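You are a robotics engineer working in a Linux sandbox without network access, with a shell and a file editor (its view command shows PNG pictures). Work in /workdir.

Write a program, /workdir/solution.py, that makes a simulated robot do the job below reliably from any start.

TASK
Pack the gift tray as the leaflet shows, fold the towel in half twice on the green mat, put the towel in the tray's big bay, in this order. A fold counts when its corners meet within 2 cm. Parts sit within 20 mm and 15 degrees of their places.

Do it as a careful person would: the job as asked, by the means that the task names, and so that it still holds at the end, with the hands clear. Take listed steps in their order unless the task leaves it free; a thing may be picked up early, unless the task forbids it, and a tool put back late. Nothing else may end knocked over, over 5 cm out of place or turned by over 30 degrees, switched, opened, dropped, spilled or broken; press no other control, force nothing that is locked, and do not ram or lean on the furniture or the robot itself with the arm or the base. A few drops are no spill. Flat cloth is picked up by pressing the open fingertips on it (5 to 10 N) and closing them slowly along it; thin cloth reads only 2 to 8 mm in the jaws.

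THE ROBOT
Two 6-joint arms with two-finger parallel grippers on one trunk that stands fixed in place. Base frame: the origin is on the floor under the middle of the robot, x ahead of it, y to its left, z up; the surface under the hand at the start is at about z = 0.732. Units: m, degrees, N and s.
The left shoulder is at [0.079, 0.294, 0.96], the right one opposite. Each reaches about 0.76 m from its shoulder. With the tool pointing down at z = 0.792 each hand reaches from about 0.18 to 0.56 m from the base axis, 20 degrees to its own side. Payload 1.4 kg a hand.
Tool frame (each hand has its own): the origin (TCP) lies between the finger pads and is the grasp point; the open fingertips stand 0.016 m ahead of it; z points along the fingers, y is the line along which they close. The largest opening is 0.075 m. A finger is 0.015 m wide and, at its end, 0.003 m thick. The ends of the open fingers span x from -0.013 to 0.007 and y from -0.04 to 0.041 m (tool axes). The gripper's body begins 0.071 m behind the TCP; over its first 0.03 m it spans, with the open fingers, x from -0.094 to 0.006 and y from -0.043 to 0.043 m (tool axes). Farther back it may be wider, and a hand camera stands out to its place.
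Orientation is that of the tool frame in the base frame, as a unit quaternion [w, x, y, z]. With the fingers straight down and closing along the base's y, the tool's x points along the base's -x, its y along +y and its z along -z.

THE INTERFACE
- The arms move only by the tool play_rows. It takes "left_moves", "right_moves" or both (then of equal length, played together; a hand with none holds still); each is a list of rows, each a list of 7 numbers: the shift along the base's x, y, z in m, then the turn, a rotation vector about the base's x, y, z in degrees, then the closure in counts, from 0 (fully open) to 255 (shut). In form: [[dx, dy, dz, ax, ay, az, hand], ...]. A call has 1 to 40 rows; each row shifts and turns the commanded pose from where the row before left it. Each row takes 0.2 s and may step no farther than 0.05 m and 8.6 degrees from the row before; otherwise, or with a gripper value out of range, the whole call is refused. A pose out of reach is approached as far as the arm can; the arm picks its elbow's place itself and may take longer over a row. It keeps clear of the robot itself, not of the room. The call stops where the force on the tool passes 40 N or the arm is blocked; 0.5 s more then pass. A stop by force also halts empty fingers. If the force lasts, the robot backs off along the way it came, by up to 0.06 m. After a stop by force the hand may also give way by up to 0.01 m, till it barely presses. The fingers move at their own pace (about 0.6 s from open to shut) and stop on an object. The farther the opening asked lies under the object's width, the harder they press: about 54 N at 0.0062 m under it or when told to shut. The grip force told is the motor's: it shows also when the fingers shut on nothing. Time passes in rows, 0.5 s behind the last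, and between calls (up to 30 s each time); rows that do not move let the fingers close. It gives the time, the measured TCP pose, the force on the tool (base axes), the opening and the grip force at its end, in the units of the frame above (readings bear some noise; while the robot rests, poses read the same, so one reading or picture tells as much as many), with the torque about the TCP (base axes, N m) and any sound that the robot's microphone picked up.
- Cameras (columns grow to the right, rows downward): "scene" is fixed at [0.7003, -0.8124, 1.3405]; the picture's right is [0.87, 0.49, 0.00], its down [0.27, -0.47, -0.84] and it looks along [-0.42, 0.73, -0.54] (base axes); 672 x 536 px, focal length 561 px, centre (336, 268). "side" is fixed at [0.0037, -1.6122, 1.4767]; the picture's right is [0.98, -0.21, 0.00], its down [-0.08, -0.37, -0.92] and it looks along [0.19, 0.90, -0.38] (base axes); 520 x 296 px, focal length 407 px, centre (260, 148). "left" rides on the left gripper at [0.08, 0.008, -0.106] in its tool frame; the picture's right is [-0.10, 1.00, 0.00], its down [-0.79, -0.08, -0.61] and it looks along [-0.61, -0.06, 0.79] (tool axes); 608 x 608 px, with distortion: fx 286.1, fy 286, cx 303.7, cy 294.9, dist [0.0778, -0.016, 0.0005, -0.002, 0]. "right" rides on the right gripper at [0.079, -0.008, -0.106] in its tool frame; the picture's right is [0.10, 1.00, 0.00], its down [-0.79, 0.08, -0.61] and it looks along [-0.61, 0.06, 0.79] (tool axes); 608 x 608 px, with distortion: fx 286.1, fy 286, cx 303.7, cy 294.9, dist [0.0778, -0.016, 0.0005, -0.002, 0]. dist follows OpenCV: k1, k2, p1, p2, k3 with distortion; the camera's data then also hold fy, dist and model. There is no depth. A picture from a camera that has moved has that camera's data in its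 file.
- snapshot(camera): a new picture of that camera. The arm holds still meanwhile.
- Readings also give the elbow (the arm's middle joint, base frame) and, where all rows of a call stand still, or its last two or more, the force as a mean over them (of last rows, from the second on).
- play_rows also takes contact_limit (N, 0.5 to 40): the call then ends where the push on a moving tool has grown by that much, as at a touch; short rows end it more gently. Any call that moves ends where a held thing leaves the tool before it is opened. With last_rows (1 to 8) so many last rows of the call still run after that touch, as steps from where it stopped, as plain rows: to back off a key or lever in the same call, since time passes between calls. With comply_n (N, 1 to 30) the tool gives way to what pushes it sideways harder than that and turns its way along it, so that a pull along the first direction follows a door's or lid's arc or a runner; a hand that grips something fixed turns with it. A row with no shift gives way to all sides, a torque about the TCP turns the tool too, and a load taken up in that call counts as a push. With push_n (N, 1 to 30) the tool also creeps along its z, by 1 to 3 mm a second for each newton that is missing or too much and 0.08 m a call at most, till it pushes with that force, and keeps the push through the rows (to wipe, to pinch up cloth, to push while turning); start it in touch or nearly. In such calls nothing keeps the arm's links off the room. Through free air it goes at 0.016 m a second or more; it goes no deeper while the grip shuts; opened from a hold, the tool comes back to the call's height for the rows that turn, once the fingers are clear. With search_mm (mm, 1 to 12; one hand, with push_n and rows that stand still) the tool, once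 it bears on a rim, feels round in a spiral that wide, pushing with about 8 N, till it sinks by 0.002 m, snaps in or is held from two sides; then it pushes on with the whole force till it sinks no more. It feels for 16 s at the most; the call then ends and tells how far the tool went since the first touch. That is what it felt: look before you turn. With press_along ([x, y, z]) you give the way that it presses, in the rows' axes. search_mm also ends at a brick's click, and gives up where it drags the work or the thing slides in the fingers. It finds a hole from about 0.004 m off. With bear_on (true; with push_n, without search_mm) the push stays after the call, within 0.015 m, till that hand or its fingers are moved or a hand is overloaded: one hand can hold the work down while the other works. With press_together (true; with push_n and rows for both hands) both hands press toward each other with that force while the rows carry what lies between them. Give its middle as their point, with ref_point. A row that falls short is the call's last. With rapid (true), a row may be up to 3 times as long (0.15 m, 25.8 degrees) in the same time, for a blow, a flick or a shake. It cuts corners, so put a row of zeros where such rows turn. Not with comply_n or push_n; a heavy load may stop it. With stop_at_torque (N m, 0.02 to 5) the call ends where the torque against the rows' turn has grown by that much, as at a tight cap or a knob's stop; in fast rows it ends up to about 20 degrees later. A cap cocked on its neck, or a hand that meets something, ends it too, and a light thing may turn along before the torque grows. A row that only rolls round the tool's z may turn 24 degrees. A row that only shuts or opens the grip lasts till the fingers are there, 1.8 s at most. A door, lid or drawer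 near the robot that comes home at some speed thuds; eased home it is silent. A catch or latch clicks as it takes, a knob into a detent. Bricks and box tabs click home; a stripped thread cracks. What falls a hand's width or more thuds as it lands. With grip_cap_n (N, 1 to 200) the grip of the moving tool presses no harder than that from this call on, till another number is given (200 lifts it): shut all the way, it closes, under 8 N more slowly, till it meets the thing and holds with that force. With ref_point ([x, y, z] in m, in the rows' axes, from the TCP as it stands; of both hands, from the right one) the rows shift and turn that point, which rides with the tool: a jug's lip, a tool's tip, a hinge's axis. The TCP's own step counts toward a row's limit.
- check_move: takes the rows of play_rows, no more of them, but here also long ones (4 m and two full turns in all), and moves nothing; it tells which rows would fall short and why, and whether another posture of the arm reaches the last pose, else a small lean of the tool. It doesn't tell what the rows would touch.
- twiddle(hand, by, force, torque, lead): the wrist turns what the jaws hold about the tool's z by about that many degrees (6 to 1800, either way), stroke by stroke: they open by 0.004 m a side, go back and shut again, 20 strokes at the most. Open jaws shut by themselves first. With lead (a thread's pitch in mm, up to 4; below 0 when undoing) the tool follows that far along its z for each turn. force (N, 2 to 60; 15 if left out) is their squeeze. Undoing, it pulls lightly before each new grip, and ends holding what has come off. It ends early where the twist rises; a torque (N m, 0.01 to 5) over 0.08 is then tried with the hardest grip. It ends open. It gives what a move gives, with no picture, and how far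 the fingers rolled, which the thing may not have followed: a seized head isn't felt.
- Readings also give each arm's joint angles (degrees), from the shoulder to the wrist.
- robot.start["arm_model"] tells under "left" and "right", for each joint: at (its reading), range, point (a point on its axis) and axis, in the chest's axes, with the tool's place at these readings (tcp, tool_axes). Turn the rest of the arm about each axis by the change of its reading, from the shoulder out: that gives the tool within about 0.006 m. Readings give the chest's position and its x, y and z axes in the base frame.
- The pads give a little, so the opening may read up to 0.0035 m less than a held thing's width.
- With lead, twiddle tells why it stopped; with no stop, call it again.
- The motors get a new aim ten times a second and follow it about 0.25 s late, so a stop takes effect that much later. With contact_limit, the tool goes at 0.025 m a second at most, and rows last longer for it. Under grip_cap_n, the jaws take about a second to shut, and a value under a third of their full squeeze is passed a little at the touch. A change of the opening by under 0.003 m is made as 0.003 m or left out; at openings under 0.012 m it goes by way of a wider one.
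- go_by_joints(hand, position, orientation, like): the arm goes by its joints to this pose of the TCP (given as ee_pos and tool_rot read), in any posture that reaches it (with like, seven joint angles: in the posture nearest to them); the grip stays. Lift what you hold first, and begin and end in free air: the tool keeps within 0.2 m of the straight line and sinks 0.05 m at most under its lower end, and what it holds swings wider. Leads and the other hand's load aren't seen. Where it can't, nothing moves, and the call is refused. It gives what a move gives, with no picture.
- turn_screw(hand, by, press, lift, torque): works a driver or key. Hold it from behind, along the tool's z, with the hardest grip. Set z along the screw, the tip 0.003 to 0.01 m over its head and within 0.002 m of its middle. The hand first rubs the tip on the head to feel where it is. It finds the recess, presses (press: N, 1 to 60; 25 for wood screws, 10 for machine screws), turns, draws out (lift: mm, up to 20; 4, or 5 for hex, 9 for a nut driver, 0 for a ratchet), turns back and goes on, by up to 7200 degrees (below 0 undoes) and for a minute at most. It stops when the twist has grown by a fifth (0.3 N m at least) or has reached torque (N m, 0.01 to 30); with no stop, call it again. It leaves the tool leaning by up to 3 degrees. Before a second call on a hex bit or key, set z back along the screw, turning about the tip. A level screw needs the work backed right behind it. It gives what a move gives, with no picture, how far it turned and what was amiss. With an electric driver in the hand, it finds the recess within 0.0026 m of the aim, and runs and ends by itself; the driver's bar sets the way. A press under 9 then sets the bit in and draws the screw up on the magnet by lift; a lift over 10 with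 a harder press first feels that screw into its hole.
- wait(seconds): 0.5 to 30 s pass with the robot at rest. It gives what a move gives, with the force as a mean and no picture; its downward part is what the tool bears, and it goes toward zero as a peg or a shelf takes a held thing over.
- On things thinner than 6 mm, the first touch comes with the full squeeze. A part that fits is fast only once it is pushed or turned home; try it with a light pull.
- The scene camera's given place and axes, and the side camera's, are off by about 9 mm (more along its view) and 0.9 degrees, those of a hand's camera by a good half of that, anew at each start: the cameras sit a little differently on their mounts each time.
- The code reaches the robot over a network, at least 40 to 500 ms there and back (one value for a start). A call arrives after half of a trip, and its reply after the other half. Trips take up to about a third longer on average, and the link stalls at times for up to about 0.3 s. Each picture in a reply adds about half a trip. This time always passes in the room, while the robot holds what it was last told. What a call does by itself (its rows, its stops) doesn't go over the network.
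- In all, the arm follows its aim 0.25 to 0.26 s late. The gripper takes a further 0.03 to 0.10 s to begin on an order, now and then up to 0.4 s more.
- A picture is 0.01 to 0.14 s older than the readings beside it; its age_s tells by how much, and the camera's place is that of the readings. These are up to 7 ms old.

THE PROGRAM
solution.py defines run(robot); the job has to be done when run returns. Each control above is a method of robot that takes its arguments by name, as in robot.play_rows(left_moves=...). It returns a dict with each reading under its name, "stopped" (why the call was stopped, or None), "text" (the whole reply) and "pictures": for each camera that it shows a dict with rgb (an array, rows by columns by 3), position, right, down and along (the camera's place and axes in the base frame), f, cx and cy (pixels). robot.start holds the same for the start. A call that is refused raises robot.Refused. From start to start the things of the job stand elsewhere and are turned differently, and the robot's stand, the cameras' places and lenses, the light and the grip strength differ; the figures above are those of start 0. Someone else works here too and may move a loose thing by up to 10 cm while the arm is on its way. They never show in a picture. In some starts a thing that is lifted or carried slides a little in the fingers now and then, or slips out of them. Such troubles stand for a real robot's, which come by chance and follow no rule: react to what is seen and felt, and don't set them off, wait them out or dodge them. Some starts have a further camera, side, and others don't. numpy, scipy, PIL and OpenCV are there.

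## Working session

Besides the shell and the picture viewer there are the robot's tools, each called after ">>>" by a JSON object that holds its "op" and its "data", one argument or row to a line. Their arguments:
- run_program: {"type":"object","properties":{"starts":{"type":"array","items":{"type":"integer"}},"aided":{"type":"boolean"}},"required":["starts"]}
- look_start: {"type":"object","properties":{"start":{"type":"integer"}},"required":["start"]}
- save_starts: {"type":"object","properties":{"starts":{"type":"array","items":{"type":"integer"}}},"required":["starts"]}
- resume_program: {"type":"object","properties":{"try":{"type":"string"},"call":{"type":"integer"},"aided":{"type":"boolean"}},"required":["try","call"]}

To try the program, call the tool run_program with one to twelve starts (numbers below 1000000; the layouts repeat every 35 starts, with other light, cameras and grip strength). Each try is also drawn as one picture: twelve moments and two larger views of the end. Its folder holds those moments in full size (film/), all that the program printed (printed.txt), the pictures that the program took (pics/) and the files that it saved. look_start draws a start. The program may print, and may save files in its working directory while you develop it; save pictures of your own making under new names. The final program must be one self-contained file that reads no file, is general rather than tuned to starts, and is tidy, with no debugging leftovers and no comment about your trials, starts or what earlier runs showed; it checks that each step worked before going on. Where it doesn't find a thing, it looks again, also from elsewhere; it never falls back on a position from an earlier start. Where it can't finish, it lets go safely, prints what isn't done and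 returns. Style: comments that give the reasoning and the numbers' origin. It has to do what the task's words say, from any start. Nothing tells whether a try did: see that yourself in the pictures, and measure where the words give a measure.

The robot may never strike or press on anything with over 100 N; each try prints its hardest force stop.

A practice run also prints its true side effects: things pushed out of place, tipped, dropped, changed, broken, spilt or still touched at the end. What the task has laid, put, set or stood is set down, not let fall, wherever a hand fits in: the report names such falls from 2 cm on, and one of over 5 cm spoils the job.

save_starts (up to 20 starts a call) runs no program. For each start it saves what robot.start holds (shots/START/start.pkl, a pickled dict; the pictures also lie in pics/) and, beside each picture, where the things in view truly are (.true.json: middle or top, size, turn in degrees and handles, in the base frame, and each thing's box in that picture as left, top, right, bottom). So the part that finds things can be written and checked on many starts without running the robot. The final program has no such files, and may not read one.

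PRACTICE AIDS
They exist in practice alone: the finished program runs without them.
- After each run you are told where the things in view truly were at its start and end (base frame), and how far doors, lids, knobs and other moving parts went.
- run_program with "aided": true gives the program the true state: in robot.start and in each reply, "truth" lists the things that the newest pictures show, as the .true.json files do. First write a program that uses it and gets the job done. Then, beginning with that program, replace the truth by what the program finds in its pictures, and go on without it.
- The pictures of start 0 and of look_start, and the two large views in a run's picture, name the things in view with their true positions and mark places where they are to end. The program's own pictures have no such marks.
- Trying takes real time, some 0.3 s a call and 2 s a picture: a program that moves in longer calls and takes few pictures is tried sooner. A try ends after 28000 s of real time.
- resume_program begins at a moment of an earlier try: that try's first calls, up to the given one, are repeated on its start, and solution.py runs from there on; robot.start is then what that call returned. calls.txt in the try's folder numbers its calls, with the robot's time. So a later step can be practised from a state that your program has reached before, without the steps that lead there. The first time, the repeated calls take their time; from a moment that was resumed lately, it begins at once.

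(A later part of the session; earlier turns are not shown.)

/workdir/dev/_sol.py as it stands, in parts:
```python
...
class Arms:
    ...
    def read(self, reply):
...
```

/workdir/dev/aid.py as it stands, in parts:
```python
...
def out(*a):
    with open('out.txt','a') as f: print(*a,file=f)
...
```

>>> {"op": "run_program", "data": {
  "starts": [0,1,2,3,5,6,7,11,12,18,19,26],
  "aided": true
}}

```text
start 0: the program ran to its end; ended at 363 s after 165 calls; force stops 0; side effects: none; picture: runs/030_start0/film.png
truly, at the start (base frame, m): blue left-foot slide middle [0.274, 0.331, 0.761], turned 97.0 degrees; blue right-foot slide middle [0.293, 0.206, 0.761], turned -92.0 degrees; soap bar middle [0.548, 0.342, 0.743], turned 80.0 degrees; nail brush middle [0.415, 0.308, 0.743], turned -90.0 degrees; bubble bath middle [0.653, 0.123, 0.766], turned -3.0 degrees; towel middle [0.345, -0.064, 0.735], its own corners [[0.22, -0.267, 0.735], [0.482, -0.251, 0.736], [0.464, 0.131, 0.735], [0.202, 0.115, 0.735]], 100% lying open; green mat top [0.345, -0.065, 0.732], turned -90.0 degrees; tray's big bay top [0.345, -0.4, 0.735], turned -90.0 degrees; leaflet middle [0.66, -0.153, 0.863], turned -82.0 degrees; gift tray middle [0.345, -0.49, 0.748], turned -90.0 degrees
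truly, at the end (base frame, m): blue left-foot slide middle [0.274, 0.331, 0.761], turned 97.0 degrees; blue right-foot slide middle [0.293, 0.206, 0.761], turned -92.0 degrees; soap bar middle [0.548, 0.342, 0.743], turned 80.0 degrees; nail brush middle [0.415, 0.308, 0.743], turned -90.0 degrees; towel middle [0.354, -0.395, 0.748], its own corners [[0.438, -0.452, 0.738], [0.446, -0.455, 0.742], [0.449, -0.467, 0.747], [0.444, -0.456, 0.756]], 28% lying open; green mat top [0.345, -0.065, 0.732], turned -90.0 degrees; tray's big bay top [0.345, -0.4, 0.735], turned -90.0 degrees; gift tray middle [0.345, -0.49, 0.748], turned -90.0 degrees; leaflet middle [0.66, -0.153, 0.863], turned -82.0 degrees; small grey right-foot slide middle [0.405, -0.767, 0.761], turned 93.0 degrees
V 1 {'bank': 24, 'inset': 0.045, 'opening': 0.074, 'follow': 0.5}
w12.1 16>16; w12.1 16>23; w13.9 23>19;

start 1: the simulator could not run this start; take another

start 2: the simulator could not run this start; take another

start 3: the program ran to its end; ended at 404 s after 168 calls; force stops 0; side effects: none; picture: runs/030_start3/film.png
truly, at the start (base frame, m): blue left-foot slide middle [0.287, 0.516, 0.761], turned 84.0 degrees; blue right-foot slide middle [0.262, 0.394, 0.761], turned -97.0 degrees; soap bar middle [0.451, 0.461, 0.743], turned -72.0 degrees; nail brush middle [0.482, 0.544, 0.743], turned 82.0 degrees; bubble bath middle [0.586, 0.332, 0.766], turned 44.0 degrees; towel middle [0.345, 0.136, 0.735], its own corners [[0.22, -0.067, 0.735], [0.482, -0.051, 0.736], [0.464, 0.331, 0.735], [0.202, 0.315, 0.735]], 100% lying open; green mat top [0.345, 0.135, 0.732], turned -90.0 degrees; tray's big bay top [0.345, -0.2, 0.735], turned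 -90.0 degrees; gift tray middle [0.345, -0.29, 0.748], turned -90.0 degrees; leaflet middle [0.669, 0.038, 0.863], turned -99.0 degrees
truly, at the end (base frame, m): blue left-foot slide middle [0.287, 0.516, 0.761], turned 84.0 degrees; blue right-foot slide middle [0.262, 0.394, 0.761], turned -97.0 degrees; soap bar middle [0.451, 0.461, 0.743], turned -72.0 degrees; nail brush middle [0.482, 0.544, 0.743], turned 82.0 degrees; bubble bath middle [0.586, 0.332, 0.766], turned 44.0 degrees; towel middle [0.359, -0.199, 0.748], its own corners [[0.452, -0.245, 0.738], [0.459, -0.249, 0.743], [0.454, -0.265, 0.745], [0.447, -0.266, 0.753]], 28% lying open; green mat top [0.345, 0.135, 0.732], turned -90.0 degrees; tray's big bay top [0.345, -0.2, 0.735], turned -90.0 degrees; gift tray middle [0.345, -0.29, 0.748], turned -90.0 degrees; leaflet middle [0.669, 0.038, 0.863], turned -99.0 degrees; small grey right-foot slide middle [0.405, -0.567, 0.761], turned 93.0 degrees
V 0 {'bank': 36, 'inset': 0.045, 'opening': 0.074, 'follow': 0.5}
w11.7 14>16; w12.6 16>18; w13.3 18>22;

start 5: the program ran to its end; ended at 454 s after 191 calls; force stops 0; side effects: none; picture: runs/030_start5/film.png
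truly, at the start (base frame, m): blue left-foot slide middle [0.434, 0.485, 0.761], turned 65.0 degrees; blue right-foot slide middle [0.355, 0.348, 0.761], turned -92.0 degrees; soap bar middle [0.64, 0.414, 0.743], turned 170.0 degrees; nail brush middle [0.671, 0.498, 0.743], turned 59.0 degrees; bubble bath middle [0.566, 0.337, 0.766], turned -60.0 degrees; towel middle [0.445, 0.086, 0.735], its own corners [[0.32, -0.117, 0.735], [0.582, -0.101, 0.736], [0.564, 0.281, 0.735], [0.302, 0.265, 0.735]], 100% lying open; green mat top [0.445, 0.085, 0.732], turned -90.0 degrees; tray's big bay top [0.445, -0.25, 0.735], turned -90.0 degrees; gift tray middle [0.445, -0.34, 0.748], turned -90.0 degrees
truly, at the end (base frame, m): blue left-foot slide middle [0.434, 0.485, 0.761], turned 65.0 degrees; blue right-foot slide middle [0.355, 0.348, 0.761], turned -92.0 degrees; soap bar middle [0.64, 0.414, 0.743], turned 170.0 degrees; nail brush middle [0.671, 0.498, 0.743], turned 59.0 degrees; bubble bath middle [0.566, 0.337, 0.766], turned -60.0 degrees; towel middle [0.458, -0.255, 0.75], its own corners [[0.55, -0.29, 0.738], [0.554, -0.301, 0.738], [0.554, -0.31, 0.739], [0.548, -0.314, 0.748]], 26% lying open; green mat top [0.445, 0.085, 0.732], turned -90.0 degrees; tray's big bay top [0.445, -0.25, 0.735], turned -90.0 degrees; gift tray middle [0.445, -0.34, 0.748], turned -90.0 degrees; leaflet middle [0.779, -0.041, 0.863], turned -94.0 degrees; small grey right-foot slide middle [0.505, -0.617, 0.761], turned 93.0 degrees
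V 8 {'bank': 11, 'inset': 0.06, 'opening': 0.074, 'follow': 0.5}
w11.4 8>9; w11.4 9>14; w11.1 14>24;

start 6: the simulator could not run this start; take another

start 7: the simulator could not run this start; take another

start 11: the program ran to its end; ended at 590 s after 217 calls; force stops 0; side effects: none; picture: runs/030_start11/film.png
truly, at the start (base frame, m): blue left-foot slide middle [0.257, 0.421, 0.761], turned 81.0 degrees; blue right-foot slide middle [0.264, 0.292, 0.761], turned -89.0 degrees; soap bar middle [0.614, 0.186, 0.743], turned -132.0 degrees; nail brush middle [0.473, 0.488, 0.743], turned 85.0 degrees; bubble bath middle [0.472, 0.283, 0.766], turned 113.0 degrees; towel middle [0.345, 0.036, 0.735], its own corners [[0.22, -0.167, 0.735], [0.482, -0.151, 0.736], [0.464, 0.231, 0.735], [0.202, 0.215, 0.735]], 100% lying open; green mat top [0.345, 0.035, 0.732], turned -90.0 degrees; tray's big bay top [0.345, -0.3, 0.735], turned -90.0 degrees; leaflet middle [0.634, -0.143, 0.863], turned -97.0 degrees; gift tray middle [0.345, -0.39, 0.748], turned -90.0 degrees
truly, at the end (base frame, m): blue left-foot slide middle [0.257, 0.421, 0.761], turned 81.0 degrees; blue right-foot slide middle [0.264, 0.292, 0.761], turned -89.0 degrees; soap bar middle [0.614, 0.186, 0.743], turned -132.0 degrees; nail brush middle [0.473, 0.488, 0.743], turned 85.0 degrees; bubble bath middle [0.472, 0.283, 0.766], turned 113.0 degrees; towel middle [0.354, -0.297, 0.748], its own corners [[0.439, -0.349, 0.738], [0.443, -0.36, 0.742], [0.451, -0.357, 0.746], [0.444, -0.365, 0.754]], 27% lying open; green mat top [0.345, 0.035, 0.732], turned -90.0 degrees; tray's big bay top [0.345, -0.3, 0.735], turned -90.0 degrees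; gift tray middle [0.345, -0.39, 0.748], turned -90.0 degrees; leaflet middle [0.634, -0.143, 0.863], turned -97.0 degrees
V 11 {'bank': 11, 'inset': 0.045, 'opening': 0.074, 'follow': 0.5}
w11.8 11>22; w12.7 22>16; w12.7 16>17;

start 12: the program ran to its end; ended at 398 s after 171 calls; force stops 0; side effects: none; picture: runs/030_start12/film.png
truly, at the start (base frame, m): blue left-foot slide middle [0.348, 0.516, 0.761], turned 93.0 degrees; blue right-foot slide middle [0.324, 0.412, 0.761], turned -93.0 degrees; soap bar middle [0.616, 0.398, 0.743], turned 55.0 degrees; nail brush middle [0.633, 0.548, 0.743], turned -110.0 degrees; bubble bath middle [0.354, 0.597, 0.766], turned 131.0 degrees; towel middle [0.395, 0.136, 0.735], its own corners [[0.27, -0.067, 0.735], [0.532, -0.051, 0.736], [0.514, 0.331, 0.735], [0.252, 0.315, 0.735]], 100% lying open; green mat top [0.395, 0.135, 0.732], turned -90.0 degrees; tray's big bay top [0.395, -0.2, 0.735], turned -90.0 degrees; gift tray middle [0.395, -0.29, 0.748], turned -90.0 degrees
truly, at the end (base frame, m): blue left-foot slide middle [0.348, 0.516, 0.761], turned 93.0 degrees; blue right-foot slide middle [0.324, 0.412, 0.761], turned -93.0 degrees; soap bar middle [0.616, 0.398, 0.743], turned 55.0 degrees; nail brush middle [0.633, 0.548, 0.743], turned -110.0 degrees; bubble bath middle [0.354, 0.597, 0.766], turned 131.0 degrees; towel middle [0.407, -0.203, 0.748], its own corners [[0.499, -0.254, 0.738], [0.507, -0.253, 0.743], [0.506, -0.26, 0.748], [0.497, -0.267, 0.754]], 27% lying open; green mat top [0.395, 0.135, 0.732], turned -90.0 degrees; tray's big bay top [0.395, -0.2, 0.735], turned -90.0 degrees; gift tray middle [0.395, -0.29, 0.748], turned -90.0 degrees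; leaflet middle [0.727, 0.056, 0.863], turned -89.0 degrees
V 2 {'bank': 11, 'inset': 0.045, 'opening': 0.074, 'follow': 0.5}
w12.4 7>13; w13.1 13>17; w13.9 17>17;

start 18: the simulator could not run this start; take another

start 19: the simulator could not run this start; take another

start 26: the program ran to its end; ended at 539 s after 194 calls; force stops 0; side effects: none; picture: runs/030_start26/film.png
truly, at the start (base frame, m): blue left-foot slide middle [0.374, 0.448, 0.761], turned 78.0 degrees; blue right-foot slide middle [0.404, 0.299, 0.761], turned -95.0 degrees; soap bar middle [0.537, 0.484, 0.743], turned -7.0 degrees; nail brush middle [0.574, 0.318, 0.743], turned 56.0 degrees; bubble bath middle [0.708, 0.247, 0.766], turned -88.0 degrees; towel middle [0.445, 0.036, 0.735], its own corners [[0.32, -0.167, 0.735], [0.582, -0.15, 0.736], [0.564, 0.231, 0.735], [0.302, 0.215, 0.735]], 100% lying open; green mat top [0.445, 0.035, 0.732], turned -90.0 degrees; tray's big bay top [0.445, -0.3, 0.735], turned -90.0 degrees; gift tray middle [0.445, -0.39, 0.748], turned -90.0 degrees
truly, at the end (base frame, m): blue left-foot slide middle [0.374, 0.448, 0.761], turned 78.0 degrees; blue right-foot slide middle [0.404, 0.299, 0.761], turned -95.0 degrees; soap bar middle [0.537, 0.484, 0.743], turned -7.0 degrees; nail brush middle [0.574, 0.318, 0.743], turned 56.0 degrees; bubble bath middle [0.708, 0.247, 0.766], turned -88.0 degrees; towel middle [0.457, -0.306, 0.748], its own corners [[0.545, -0.357, 0.738], [0.554, -0.364, 0.742], [0.555, -0.363, 0.748], [0.546, -0.369, 0.754]], 27% lying open; green mat top [0.445, 0.035, 0.732], turned -90.0 degrees; tray's big bay top [0.445, -0.3, 0.735], turned -90.0 degrees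; gift tray middle [0.445, -0.39, 0.748], turned -90.0 degrees; leaflet middle [0.755, -0.194, 0.863], turned -98.0 degrees; small grey right-foot slide middle [0.505, -0.667, 0.761], turned 93.0 degrees
V 7 {'bank': 24, 'inset': 0.06, 'opening': 0.074, 'follow': 0.5}
w11.8 11>14; w12.0 14>12; w11.8 12>12;
```

```bash
cd /workdir; free -m; ls -d runs/030*; cat > dev/res.py <<'E'
import sys,glob,ast,re,numpy as np
for d in sorted(sum((glob.glob('/workdir/runs/%s_*'%r) for r in sys.argv[1:]),[])):
    try: L=open(d+'/out.txt').read().split('\n')
    except OSError: print(d[14:],'no log'); continue
    print(d[14:],*[l for l in L if l.startswith(('VARIANT','F1','F2'))],'|',sum('PINCH FAILED' in l for l in L),'pf',sum('LEFT BEH' in l for l in L),'lb',[l for l in L if l.startswith('#')][-1][:22])
    for l in L:
        if l.startswith('RESULT'):
            r=ast.literal_eval(l[7:]); print('    lean',r['lean'],'F' if r['final'] else ' ','w%.1f'%(r['w']*1e3),r['a'],'->',r['b'],'d',(np.array(r['b'])-r['a']).tolist(),r['sa'],'>',r['sb'])
E
python3 dev/res.py 030; grep -h TIPS runs/030_start{3,12,26}/out.txt | cut -c1-110
```

```text
               total        used        free      shared  buff/cache   available
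Mem:            3984         348        3541          13         323        3635
Swap:              0           0           0
runs/030_start0
runs/030_start1
runs/030_start11
runs/030_start12
runs/030_start18
runs/030_start19
runs/030_start2
runs/030_start26
runs/030_start3
runs/030_start5
runs/030_start6
runs/030_start7
030_start0 VARIANT 1 {'bank': 24, 'inset': 0.045, 'opening': 0.074, 'follow': 0.5} F1 [-5. -8.] [-15. -12.] F2 [[-4, -7], [-4, -16], [6, -4]] 16 | 0 pf 0 lb #165 snap right idx 37
    lean 0   w12.1 [[7, -4], [16, -4], [4, 6]] -> [[8, -3], [14, -8], [11, 4]] d [[1, 1], [-2, -4], [7, -2]] 16 > 16
    lean 30   w12.1 [[8, -3], [14, -8], [11, 4]] -> [[11, -2], [22, -7], [21, 7]] d [[3, 1], [8, 1], [10, 3]] 16 > 23
    lean 15 F w13.9 [[11, -2], [22, -7], [21, 7]] -> [[8, -3], [11, -15], [6, -4]] d [[-3, -1], [-11, -8], [-15, -11]] 23 > 19
030_start1 VARIANT 5 {'bank': 11, 'inset': 0.03, 'opening': 0.074, 'follow': 0.5} | 0 pf 0 lb #34 t64.0 (85+3.2) 10 
030_start11 VARIANT 11 {'bank': 11, 'inset': 0.045, 'opening': 0.074, 'follow': 0.5} F1 [-9. -5.] [-1. -9.] F2 [[-10, -2], [-10, -5], [-7, 1]] 11 | 2 pf 0 lb #217 snap right idx 46
    lean 30   w11.8 [[2, -10], [5, -10], [-1, -7]] -> [[14, -7], [21, -5], [14, -8]] d [[12, 3], [16, 5], [15, -1]] 11 > 22
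    lean 0   w12.7 [[14, -7], [21, -5], [14, -8]] -> [[7, -10], [15, -6], [6, -13]] d [[-7, -3], [-6, -1], [-8, -5]] 22 > 16
    lean 15 F w12.7 [[7, -10], [15, -6], [6, -13]] -> [[4, -11], [12, -8], [5, -16]] d [[-3, -1], [-3, -2], [-1, -3]] 16 > 17
030_start12 VARIANT 2 {'bank': 11, 'inset': 0.045, 'opening': 0.074, 'follow': 0.5} F1 [-2. -8.] [  7. -12.] F2 [[-2, -6], [-6, -4], [-3, -5]] 7 | 0 pf 0 lb #171 snap right idx 41
    lean 0   w12.4 [[6, -2], [4, -6], [5, -3]] -> [[13, 3], [10, -2], [3, -4]] d [[7, 5], [6, 4], [-2, -1]] 7 > 13
    lean 30   w13.1 [[13, 3], [10, -2], [3, -4]] -> [[15, 7], [15, 1], [9, -3]] d [[2, 4], [5, 3], [6, 1]] 13 > 17
    lean 15 F w13.9 [[15, 7], [15, 1], [9, -3]] -> [[8, 1], [7, -6], [-2, -13]] d [[-7, -6], [-8, -7], [-11, -10]] 17 > 17
030_start18 VARIANT 4 {'bank': 24, 'inset': 0.03, 'opening': 0.074, 'follow': 0.5} | 0 pf 0 lb #34 t63.5 (84+3.3) 10 
030_start19 VARIANT 10 {'bank': 24, 'inset': 0.045, 'opening': 0.074, 'follow': 0.5} | 0 pf 0 lb #34 t52.4 (75+1.8) 10 
030_start2 VARIANT 3 {'bank': 36, 'inset': 0.03, 'opening': 0.074, 'follow': 0.5} | 0 pf 0 lb #34 t58.6 (81+2.6) 10 
030_start26 VARIANT 7 {'bank': 24, 'inset': 0.06, 'opening': 0.074, 'follow': 0.5} F1 [-8. -8.] [ -1. -11.] F2 [[-9, -7], [-9, -6], [-5, -7]] 11 | 1 pf 0 lb #194 snap right idx 43
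    lean 30   w11.8 [[7, -9], [6, -9], [7, -5]] -> [[11, -7], [12, -7], [7, -10]] d [[4, 2], [6, 2], [0, -5]] 11 > 14
    lean 0   w12.0 [[11, -7], [12, -7], [7, -10]] -> [[5, -10], [6, -7], [-3, -12]] d [[-6, -3], [-6, 0], [-10, -2]] 14 > 12
    lean 15 F w11.8 [[5, -10], [6, -7], [-3, -12]] -> [[9, -7], [10, -6], [1, -12]] d [[4, 3], [4, 1], [4, 0]] 12 > 12
030_start3 VARIANT 0 {'bank': 36, 'inset': 0.045, 'opening': 0.074, 'follow': 0.5} F1 [-5. -7.] [ -7. -12.] F2 [[-5, -5], [-12, -7], [-4, 2]] 14 | 0 pf 0 lb #168 snap right idx 38
    lean 0   w11.7 [[5, -5], [7, -12], [-2, -4]] -> [[8, -3], [4, -15], [-2, -11]] d [[3, 2], [-3, -3], [0, -7]] 14 > 16
    lean 30   w12.6 [[8, -3], [4, -15], [-2, -11]] -> [[14, 1], [14, -12], [8, -9]] d [[6, 4], [10, 3], [10, 2]] 16 > 18
    lean 15 F w13.3 [[14, 1], [14, -12], [8, -9]] -> [[7, -4], [2, -20], [-5, -21]] d [[-7, -5], [-12, -8], [-13, -12]] 18 > 22
030_start5 VARIANT 8 {'bank': 11, 'inset': 0.06, 'opening': 0.074, 'follow': 0.5} F1 [ 1. -9.] [ -4. -13.] F2 [[2, -7], [-3, -5], [3, -7]] 8 | 1 pf 0 lb #191 snap right idx 42
    lean 30   w11.4 [[7, 2], [5, -3], [7, 3]] -> [[6, -2], [7, -6], [1, -6]] d [[-1, -4], [2, -3], [-6, -9]] 8 > 9
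    lean 0   w11.4 [[6, -2], [7, -6], [1, -6]] -> [[1, -8], [4, -11], [-1, -14]] d [[-5, -6], [-3, -5], [-2, -8]] 9 > 14
    lean 15 F w11.1 [[1, -8], [4, -11], [-1, -14]] -> [[4, -11], [4, -20], [-2, -24]] d [[3, -3], [0, -9], [-1, -10]] 14 > 24
030_start6 VARIANT 9 {'bank': 36, 'inset': 0.045, 'opening': 0.074, 'follow': 0.5} | 0 pf 0 lb #34 t50.9 (72+1.7) 10 
030_start7 VARIANT 6 {'bank': 36, 'inset': 0.06, 'opening': 0.074, 'follow': 0.5} | 0 pf 0 lb #34 t52.0 (74+2.2) 10 
  TIPS pressed [[-83.6, -199.7, -1.1], [-87.2, -126.1, 12.4]] bank 10 w 0.0749
  TIPS shut [[-84.7, -152.6, 6.9], [-85.3, -140.8, 10.1]] bank 15 w 0.0122
  TIPS pressed [[-81.1, -191.3, -1.4], [-74.4, -117.9, 11.9]] bank 10 w 0.0749
  TIPS shut [[-75.0, -139.9, 5.5], [-74.0, -127.4, 10.0]] bank 20 w 0.0134
  TIPS pressed [[-81.7, -193.5, -1.7], [-81.4, -119.8, 11.8]] bank 10 w 0.075
  TIPS shut [[-80.2, -143.3, 4.9], [-80.3, -130.1, 9.7]] bank 20 w 0.0141
  TIPS pressed [[-79.0, -196.2, -0.1], [-82.9, -122.4, 12.8]] bank 10 w 0.075
  TIPS shut [[-75.0, -139.2, 7.4], [-75.6, -126.9, 10.4]] bank 14 w 0.0127
  TIPS pressed [[-70.6, -198.1, -0.2], [-76.6, -124.6, 13.2]] bank 10 w 0.075
  TIPS shut [[-71.9, -143.4, 6.5], [-73.1, -129.5, 9.9]] bank 14 w 0.0144
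  TIPS pressed [[-75.3, -195.9, -0.2], [-81.4, -122.3, 13.1]] bank 10 w 0.075
  TIPS shut [[-75.8, -138.4, 7.0], [-77.2, -124.6, 10.5]] bank 14 w 0.0143
  TIPS pressed [[-60.0, -193.9, -1.1], [-64.2, -120.7, 12.2]] bank 10 w 0.0746
  TIPS shut [[-55.5, -143.7, 4.5], [-56.0, -132.4, 10.0]] bank 26 w 0.0126
  TIPS pressed [[-53.5, -198.2, -0.4], [-63.0, -125.0, 13.0]] bank 10 w 0.075
  TIPS shut [[-52.9, -146.0, 5.0], [-54.5, -135.0, 10.5]] bank 26 w 0.0124
  TIPS pressed [[-54.1, -196.4, -0.7], [-63.6, -123.5, 12.1]] bank 10 w 0.0746
  TIPS shut [[-52.0, -142.6, 5.0], [-53.7, -131.8, 10.3]] bank 26 w 0.0122
```

```bash
cd /workdir && sed -n 1,175p src/b_calib.py
```

```text
# ---------------------------------------------------------------------------------------------
# Pictures
# ---------------------------------------------------------------------------------------------

def sample(image, pixels):
    """Bilinear values of an image at a two-dimensional array of pixel positions."""
    pixels = pixels.astype(np.float32)
    return cv2.remap(image, pixels[..., 0], pixels[..., 1], cv2.INTER_LINEAR,
                     borderMode=cv2.BORDER_CONSTANT)


def disc(radius):
    return cv2.getStructuringElement(cv2.MORPH_ELLIPSE, (2 * radius + 1, 2 * radius + 1))


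def grown(mask, radius):
    return cv2.dilate(mask.astype(np.uint8), disc(radius)) > 0


def opened(mask, radius):
    return cv2.morphologyEx(mask.astype(np.uint8), cv2.MORPH_OPEN, disc(radius)) > 0


def fill_hull(image, pixels, value):
    hull = cv2.convexHull(np.round(np.clip(pixels, -3e4, 3e4) * 16).astype(np.int32))
    cv2.fillConvexPoly(image, hull, value, cv2.LINE_8, 4)


def outline_points(colours, inside, outside, least_area):
    """Points, to a fraction of a pixel, where a region of one kind borders on another."""
    inside = opened(inside, 1).astype(np.uint8)
    height, width = inside.shape
    steps = np.arange(-4, 4.01, 0.5)
    found = [np.zeros((0, 2))]
    for contour in cv2.findContours(inside, cv2.RETR_LIST, cv2.CHAIN_APPROX_NONE)[0]:
        if cv2.contourArea(contour) < least_area:
            continue
        points = contour[:, 0].astype(float)
        along = unit(np.roll(points, -5, 0) - np.roll(points, 5, 0))
        points, normals = points[::3], np.c_[-along[::3, 1], along[::3, 0]]
        keep = (points.min(1) > 7) & (points[:, 0] < width - 8) & (points[:, 1] < height - 8)
        beside = np.round(points + 5 * normals).astype(int)
        keep[keep] = outside[beside[keep, 1], beside[keep, 0]]
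        points, normals = points[keep], normals[keep]
        if not len(points):
            continue
        # The edge lies where the share of the inner colour along the normal adds up to.
        values = sample(colours, points[:, None] + normals[:, None] * steps[:, None])
        outer = values[:, -2:].mean(1)
        step = values[:, :2].mean(1) - outer
        share = np.einsum("nkc,nc->nk", values - outer[:, None], step)
        share = np.clip(share / ((step ** 2).sum(1)[:, None] + 1e-6), 0, 1)
        found.append(points + normals * (share.sum(1) * 0.5 - 4.25)[:, None])
    return np.vstack(found)


class View:
    """One picture with its lens and its place; for a hand camera also the arm's state."""

    def __init__(self, picture, hand=None, joints=None, slack=None, opening=None):
        self.rgb = picture["rgb"]
        self.height, self.width = self.rgb.shape[:2]
        self.focus = np.array([picture["f"], picture.get("fy", picture["f"])], float)
        self.centre = np.array([picture["cx"], picture["cy"]], float)
        self.distortion = np.array(picture.get("dist", np.zeros(5)), float)
        u, _, v = np.linalg.svd(np.array([picture[k] for k in ("right", "down", "along")]).T)
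        self.camera = pose(picture["position"], u @ v)
        self.hand, self.joints, self.slack, self.opening = hand, joints, slack, opening
        self.tool = None
        self.clear = np.ones((self.height, self.width), bool)    # not hidden by the own hand

    def classify(self, gains):
        """Sort the pixels by colour shares, which shade and exposure leave alone."""
        self.colours = cv2.GaussianBlur(self.rgb.astype(np.float32), (0, 0), 1.0)
        self.colours = self.colours * gains.astype(np.float32) + 4     # 4 calms the dark pixels
        self.brightness = self.colours.sum(2)
        self.shares = self.colours / self.brightness[..., None]
        self.steps = np.hypot(*np.gradient(np.log(self.brightness)))      # per pixel
        r, g, b = np.moveaxis(self.shares, 2, 0)
        self.green = (g - r > 0.04) & (g - b > 0.02)
        self.wood = (g - b > 0.075) & (r - g > 0.035) & (g - b < 0.14 + 0.6 * (r - g))
        self.table = (r - g > 0.05) & (g - b < 0.045)
        self.blue = (b - r > 0.07) & (b > g)

    def pixels_of(self, local):
        """Pixels of points in the camera's frame; those behind it land far outside."""
        x, y = np.moveaxis(local[..., :2] / np.maximum(local[..., 2:], 1e-4), -1, 0)
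        k1, k2, p1, p2, k3 = self.distortion
        r2 = np.minimum(x * x + y * y, 2.6)      # the lens model ends at the picture's corners
        radial = 1 + r2 * (k1 + r2 * (k2 + r2 * k3))
        xc, yc = np.clip(x, -1.6, 1.6), np.clip(y, -1.6, 1.6)
        bent = np.stack([x * radial + 2 * p1 * xc * yc + p2 * (r2 + 2 * xc * xc),
                         y * radial + p1 * (r2 + 2 * yc * yc) + 2 * p2 * xc * yc], -1)
        return bent * self.focus + self.centre

    def project(self, points):
        return self.pixels_of((np.asarray(points, float) - self.camera[:3, 3]) @ self.camera[:3, :3])

    def depths(self, points):
        return (np.asarray(points, float) - self.camera[:3, 3]) @ self.camera[:3, 2]

    def shows(self, point):
        """How large things look at this point (1/m); 0 if it is out of sight."""
        column, row = np.round(self.project(point)).astype(int)
        inside = 20 < column < self.width - 20 and 20 < row < self.height - 20
        return 1 / np.linalg.norm(point - self.camera[:3, 3]) if inside and self.clear[row, column] else 0.0

    def rays(self, pixels):
        """Directions through pixels, in the camera's frame, scaled to a depth of 1."""
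        pixels = np.asarray(pixels, float).reshape(-1, 2)
        rays = np.c_[(pixels - self.centre) / self.focus, np.ones(len(pixels))]
        for _ in range(6):
            rays[:, :2] += (pixels - self.pixels_of(rays)) / self.focus / 1.1
        return rays

    def on_plane(self, pixels, z):
        rays = self.rays(pixels) @ self.camera[:3, :3].T
        depth = (z - self.camera[2, 3]) / np.minimum(rays[:, 2:], -1e-3)
        return self.camera[:3, 3] + rays * depth

    def mask_hand(self, mount):
        """Mark what the fingers and the gripper's body hide."""
        hidden = np.zeros((self.height, self.width), np.uint8)
        to_camera = inverse(mount)
        for side in (-1, 1):
            finger = self.pixels_of(carry(to_camera, finger_points(self.opening, side)))
            for first in range(0, len(finger) - 1, 3):
                fill_hull(hidden, finger[first:first + 4].reshape(-1, 2), 1)
        # Everything below the fingers' bases in the picture is the gripper, or of no use.
        edge = [(FINGER_NEAR_X, y, -0.053) for y in np.linspace(-0.11, 0.11, 12)]
        below = np.vstack([self.pixels_of(carry(to_camera, edge)),
                           [(2 * self.width, 2 * self.height), (-self.width, 2 * self.height)]])
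        cv2.fillPoly(hidden, [np.round(below).astype(np.int32)], 1)
        self.clear = ~grown(hidden, 3)

    def fixture_edges(self):
        """Rays along the outlines of the mat and of the tray."""
        table = self.table & self.clear
        mat = outline_points(self.colours, self.green & self.clear, table, 300)
        tray = outline_points(self.colours, self.wood & self.clear,
                              table | (self.green & self.clear), 3000)
        return self.rays(mat), self.rays(tray)


class Grid:
    """A map of the table top as an array with x along its rows and y along its columns."""

    def __init__(self, low, high, cell):
        self.low, self.cell = np.array(low, float), cell
        xs, ys = (np.arange(a, b, cell) for a, b in zip(low, high))
        self.points = np.stack(np.meshgrid(xs, ys, indexing="ij"), -1)
        self.shape = self.points.shape[:2]

    def lookup(self, view, z):
        """The pixel of every cell at height z."""
        return view.project(np.dstack([self.points, np.full(self.shape, z)]))

    def gather(self, views, z, layer):
        """Per cell, the sum over the views of layer(view) where the cell is in sight."""
        return sum(sample((layer(view) * view.clear).astype(np.float32), self.lookup(view, z))
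                   for view in views)

    def index(self, points):
        cells = np.round((np.asarray(points)[..., :2] - self.low) / self.cell).astype(int)
        return (np.clip(cells[..., 0], 0, self.shape[0] - 1),
                np.clip(cells[..., 1], 0, self.shape[1] - 1))

    def local(self, frame):
        """The cells' x and y in a frame that lies flat."""
        return (self.points - frame[:2, 3]) @ frame[:2, :2]


TABLE_GRID = Grid((0.0, -0.95), (1.0, 0.85), 0.005)
```

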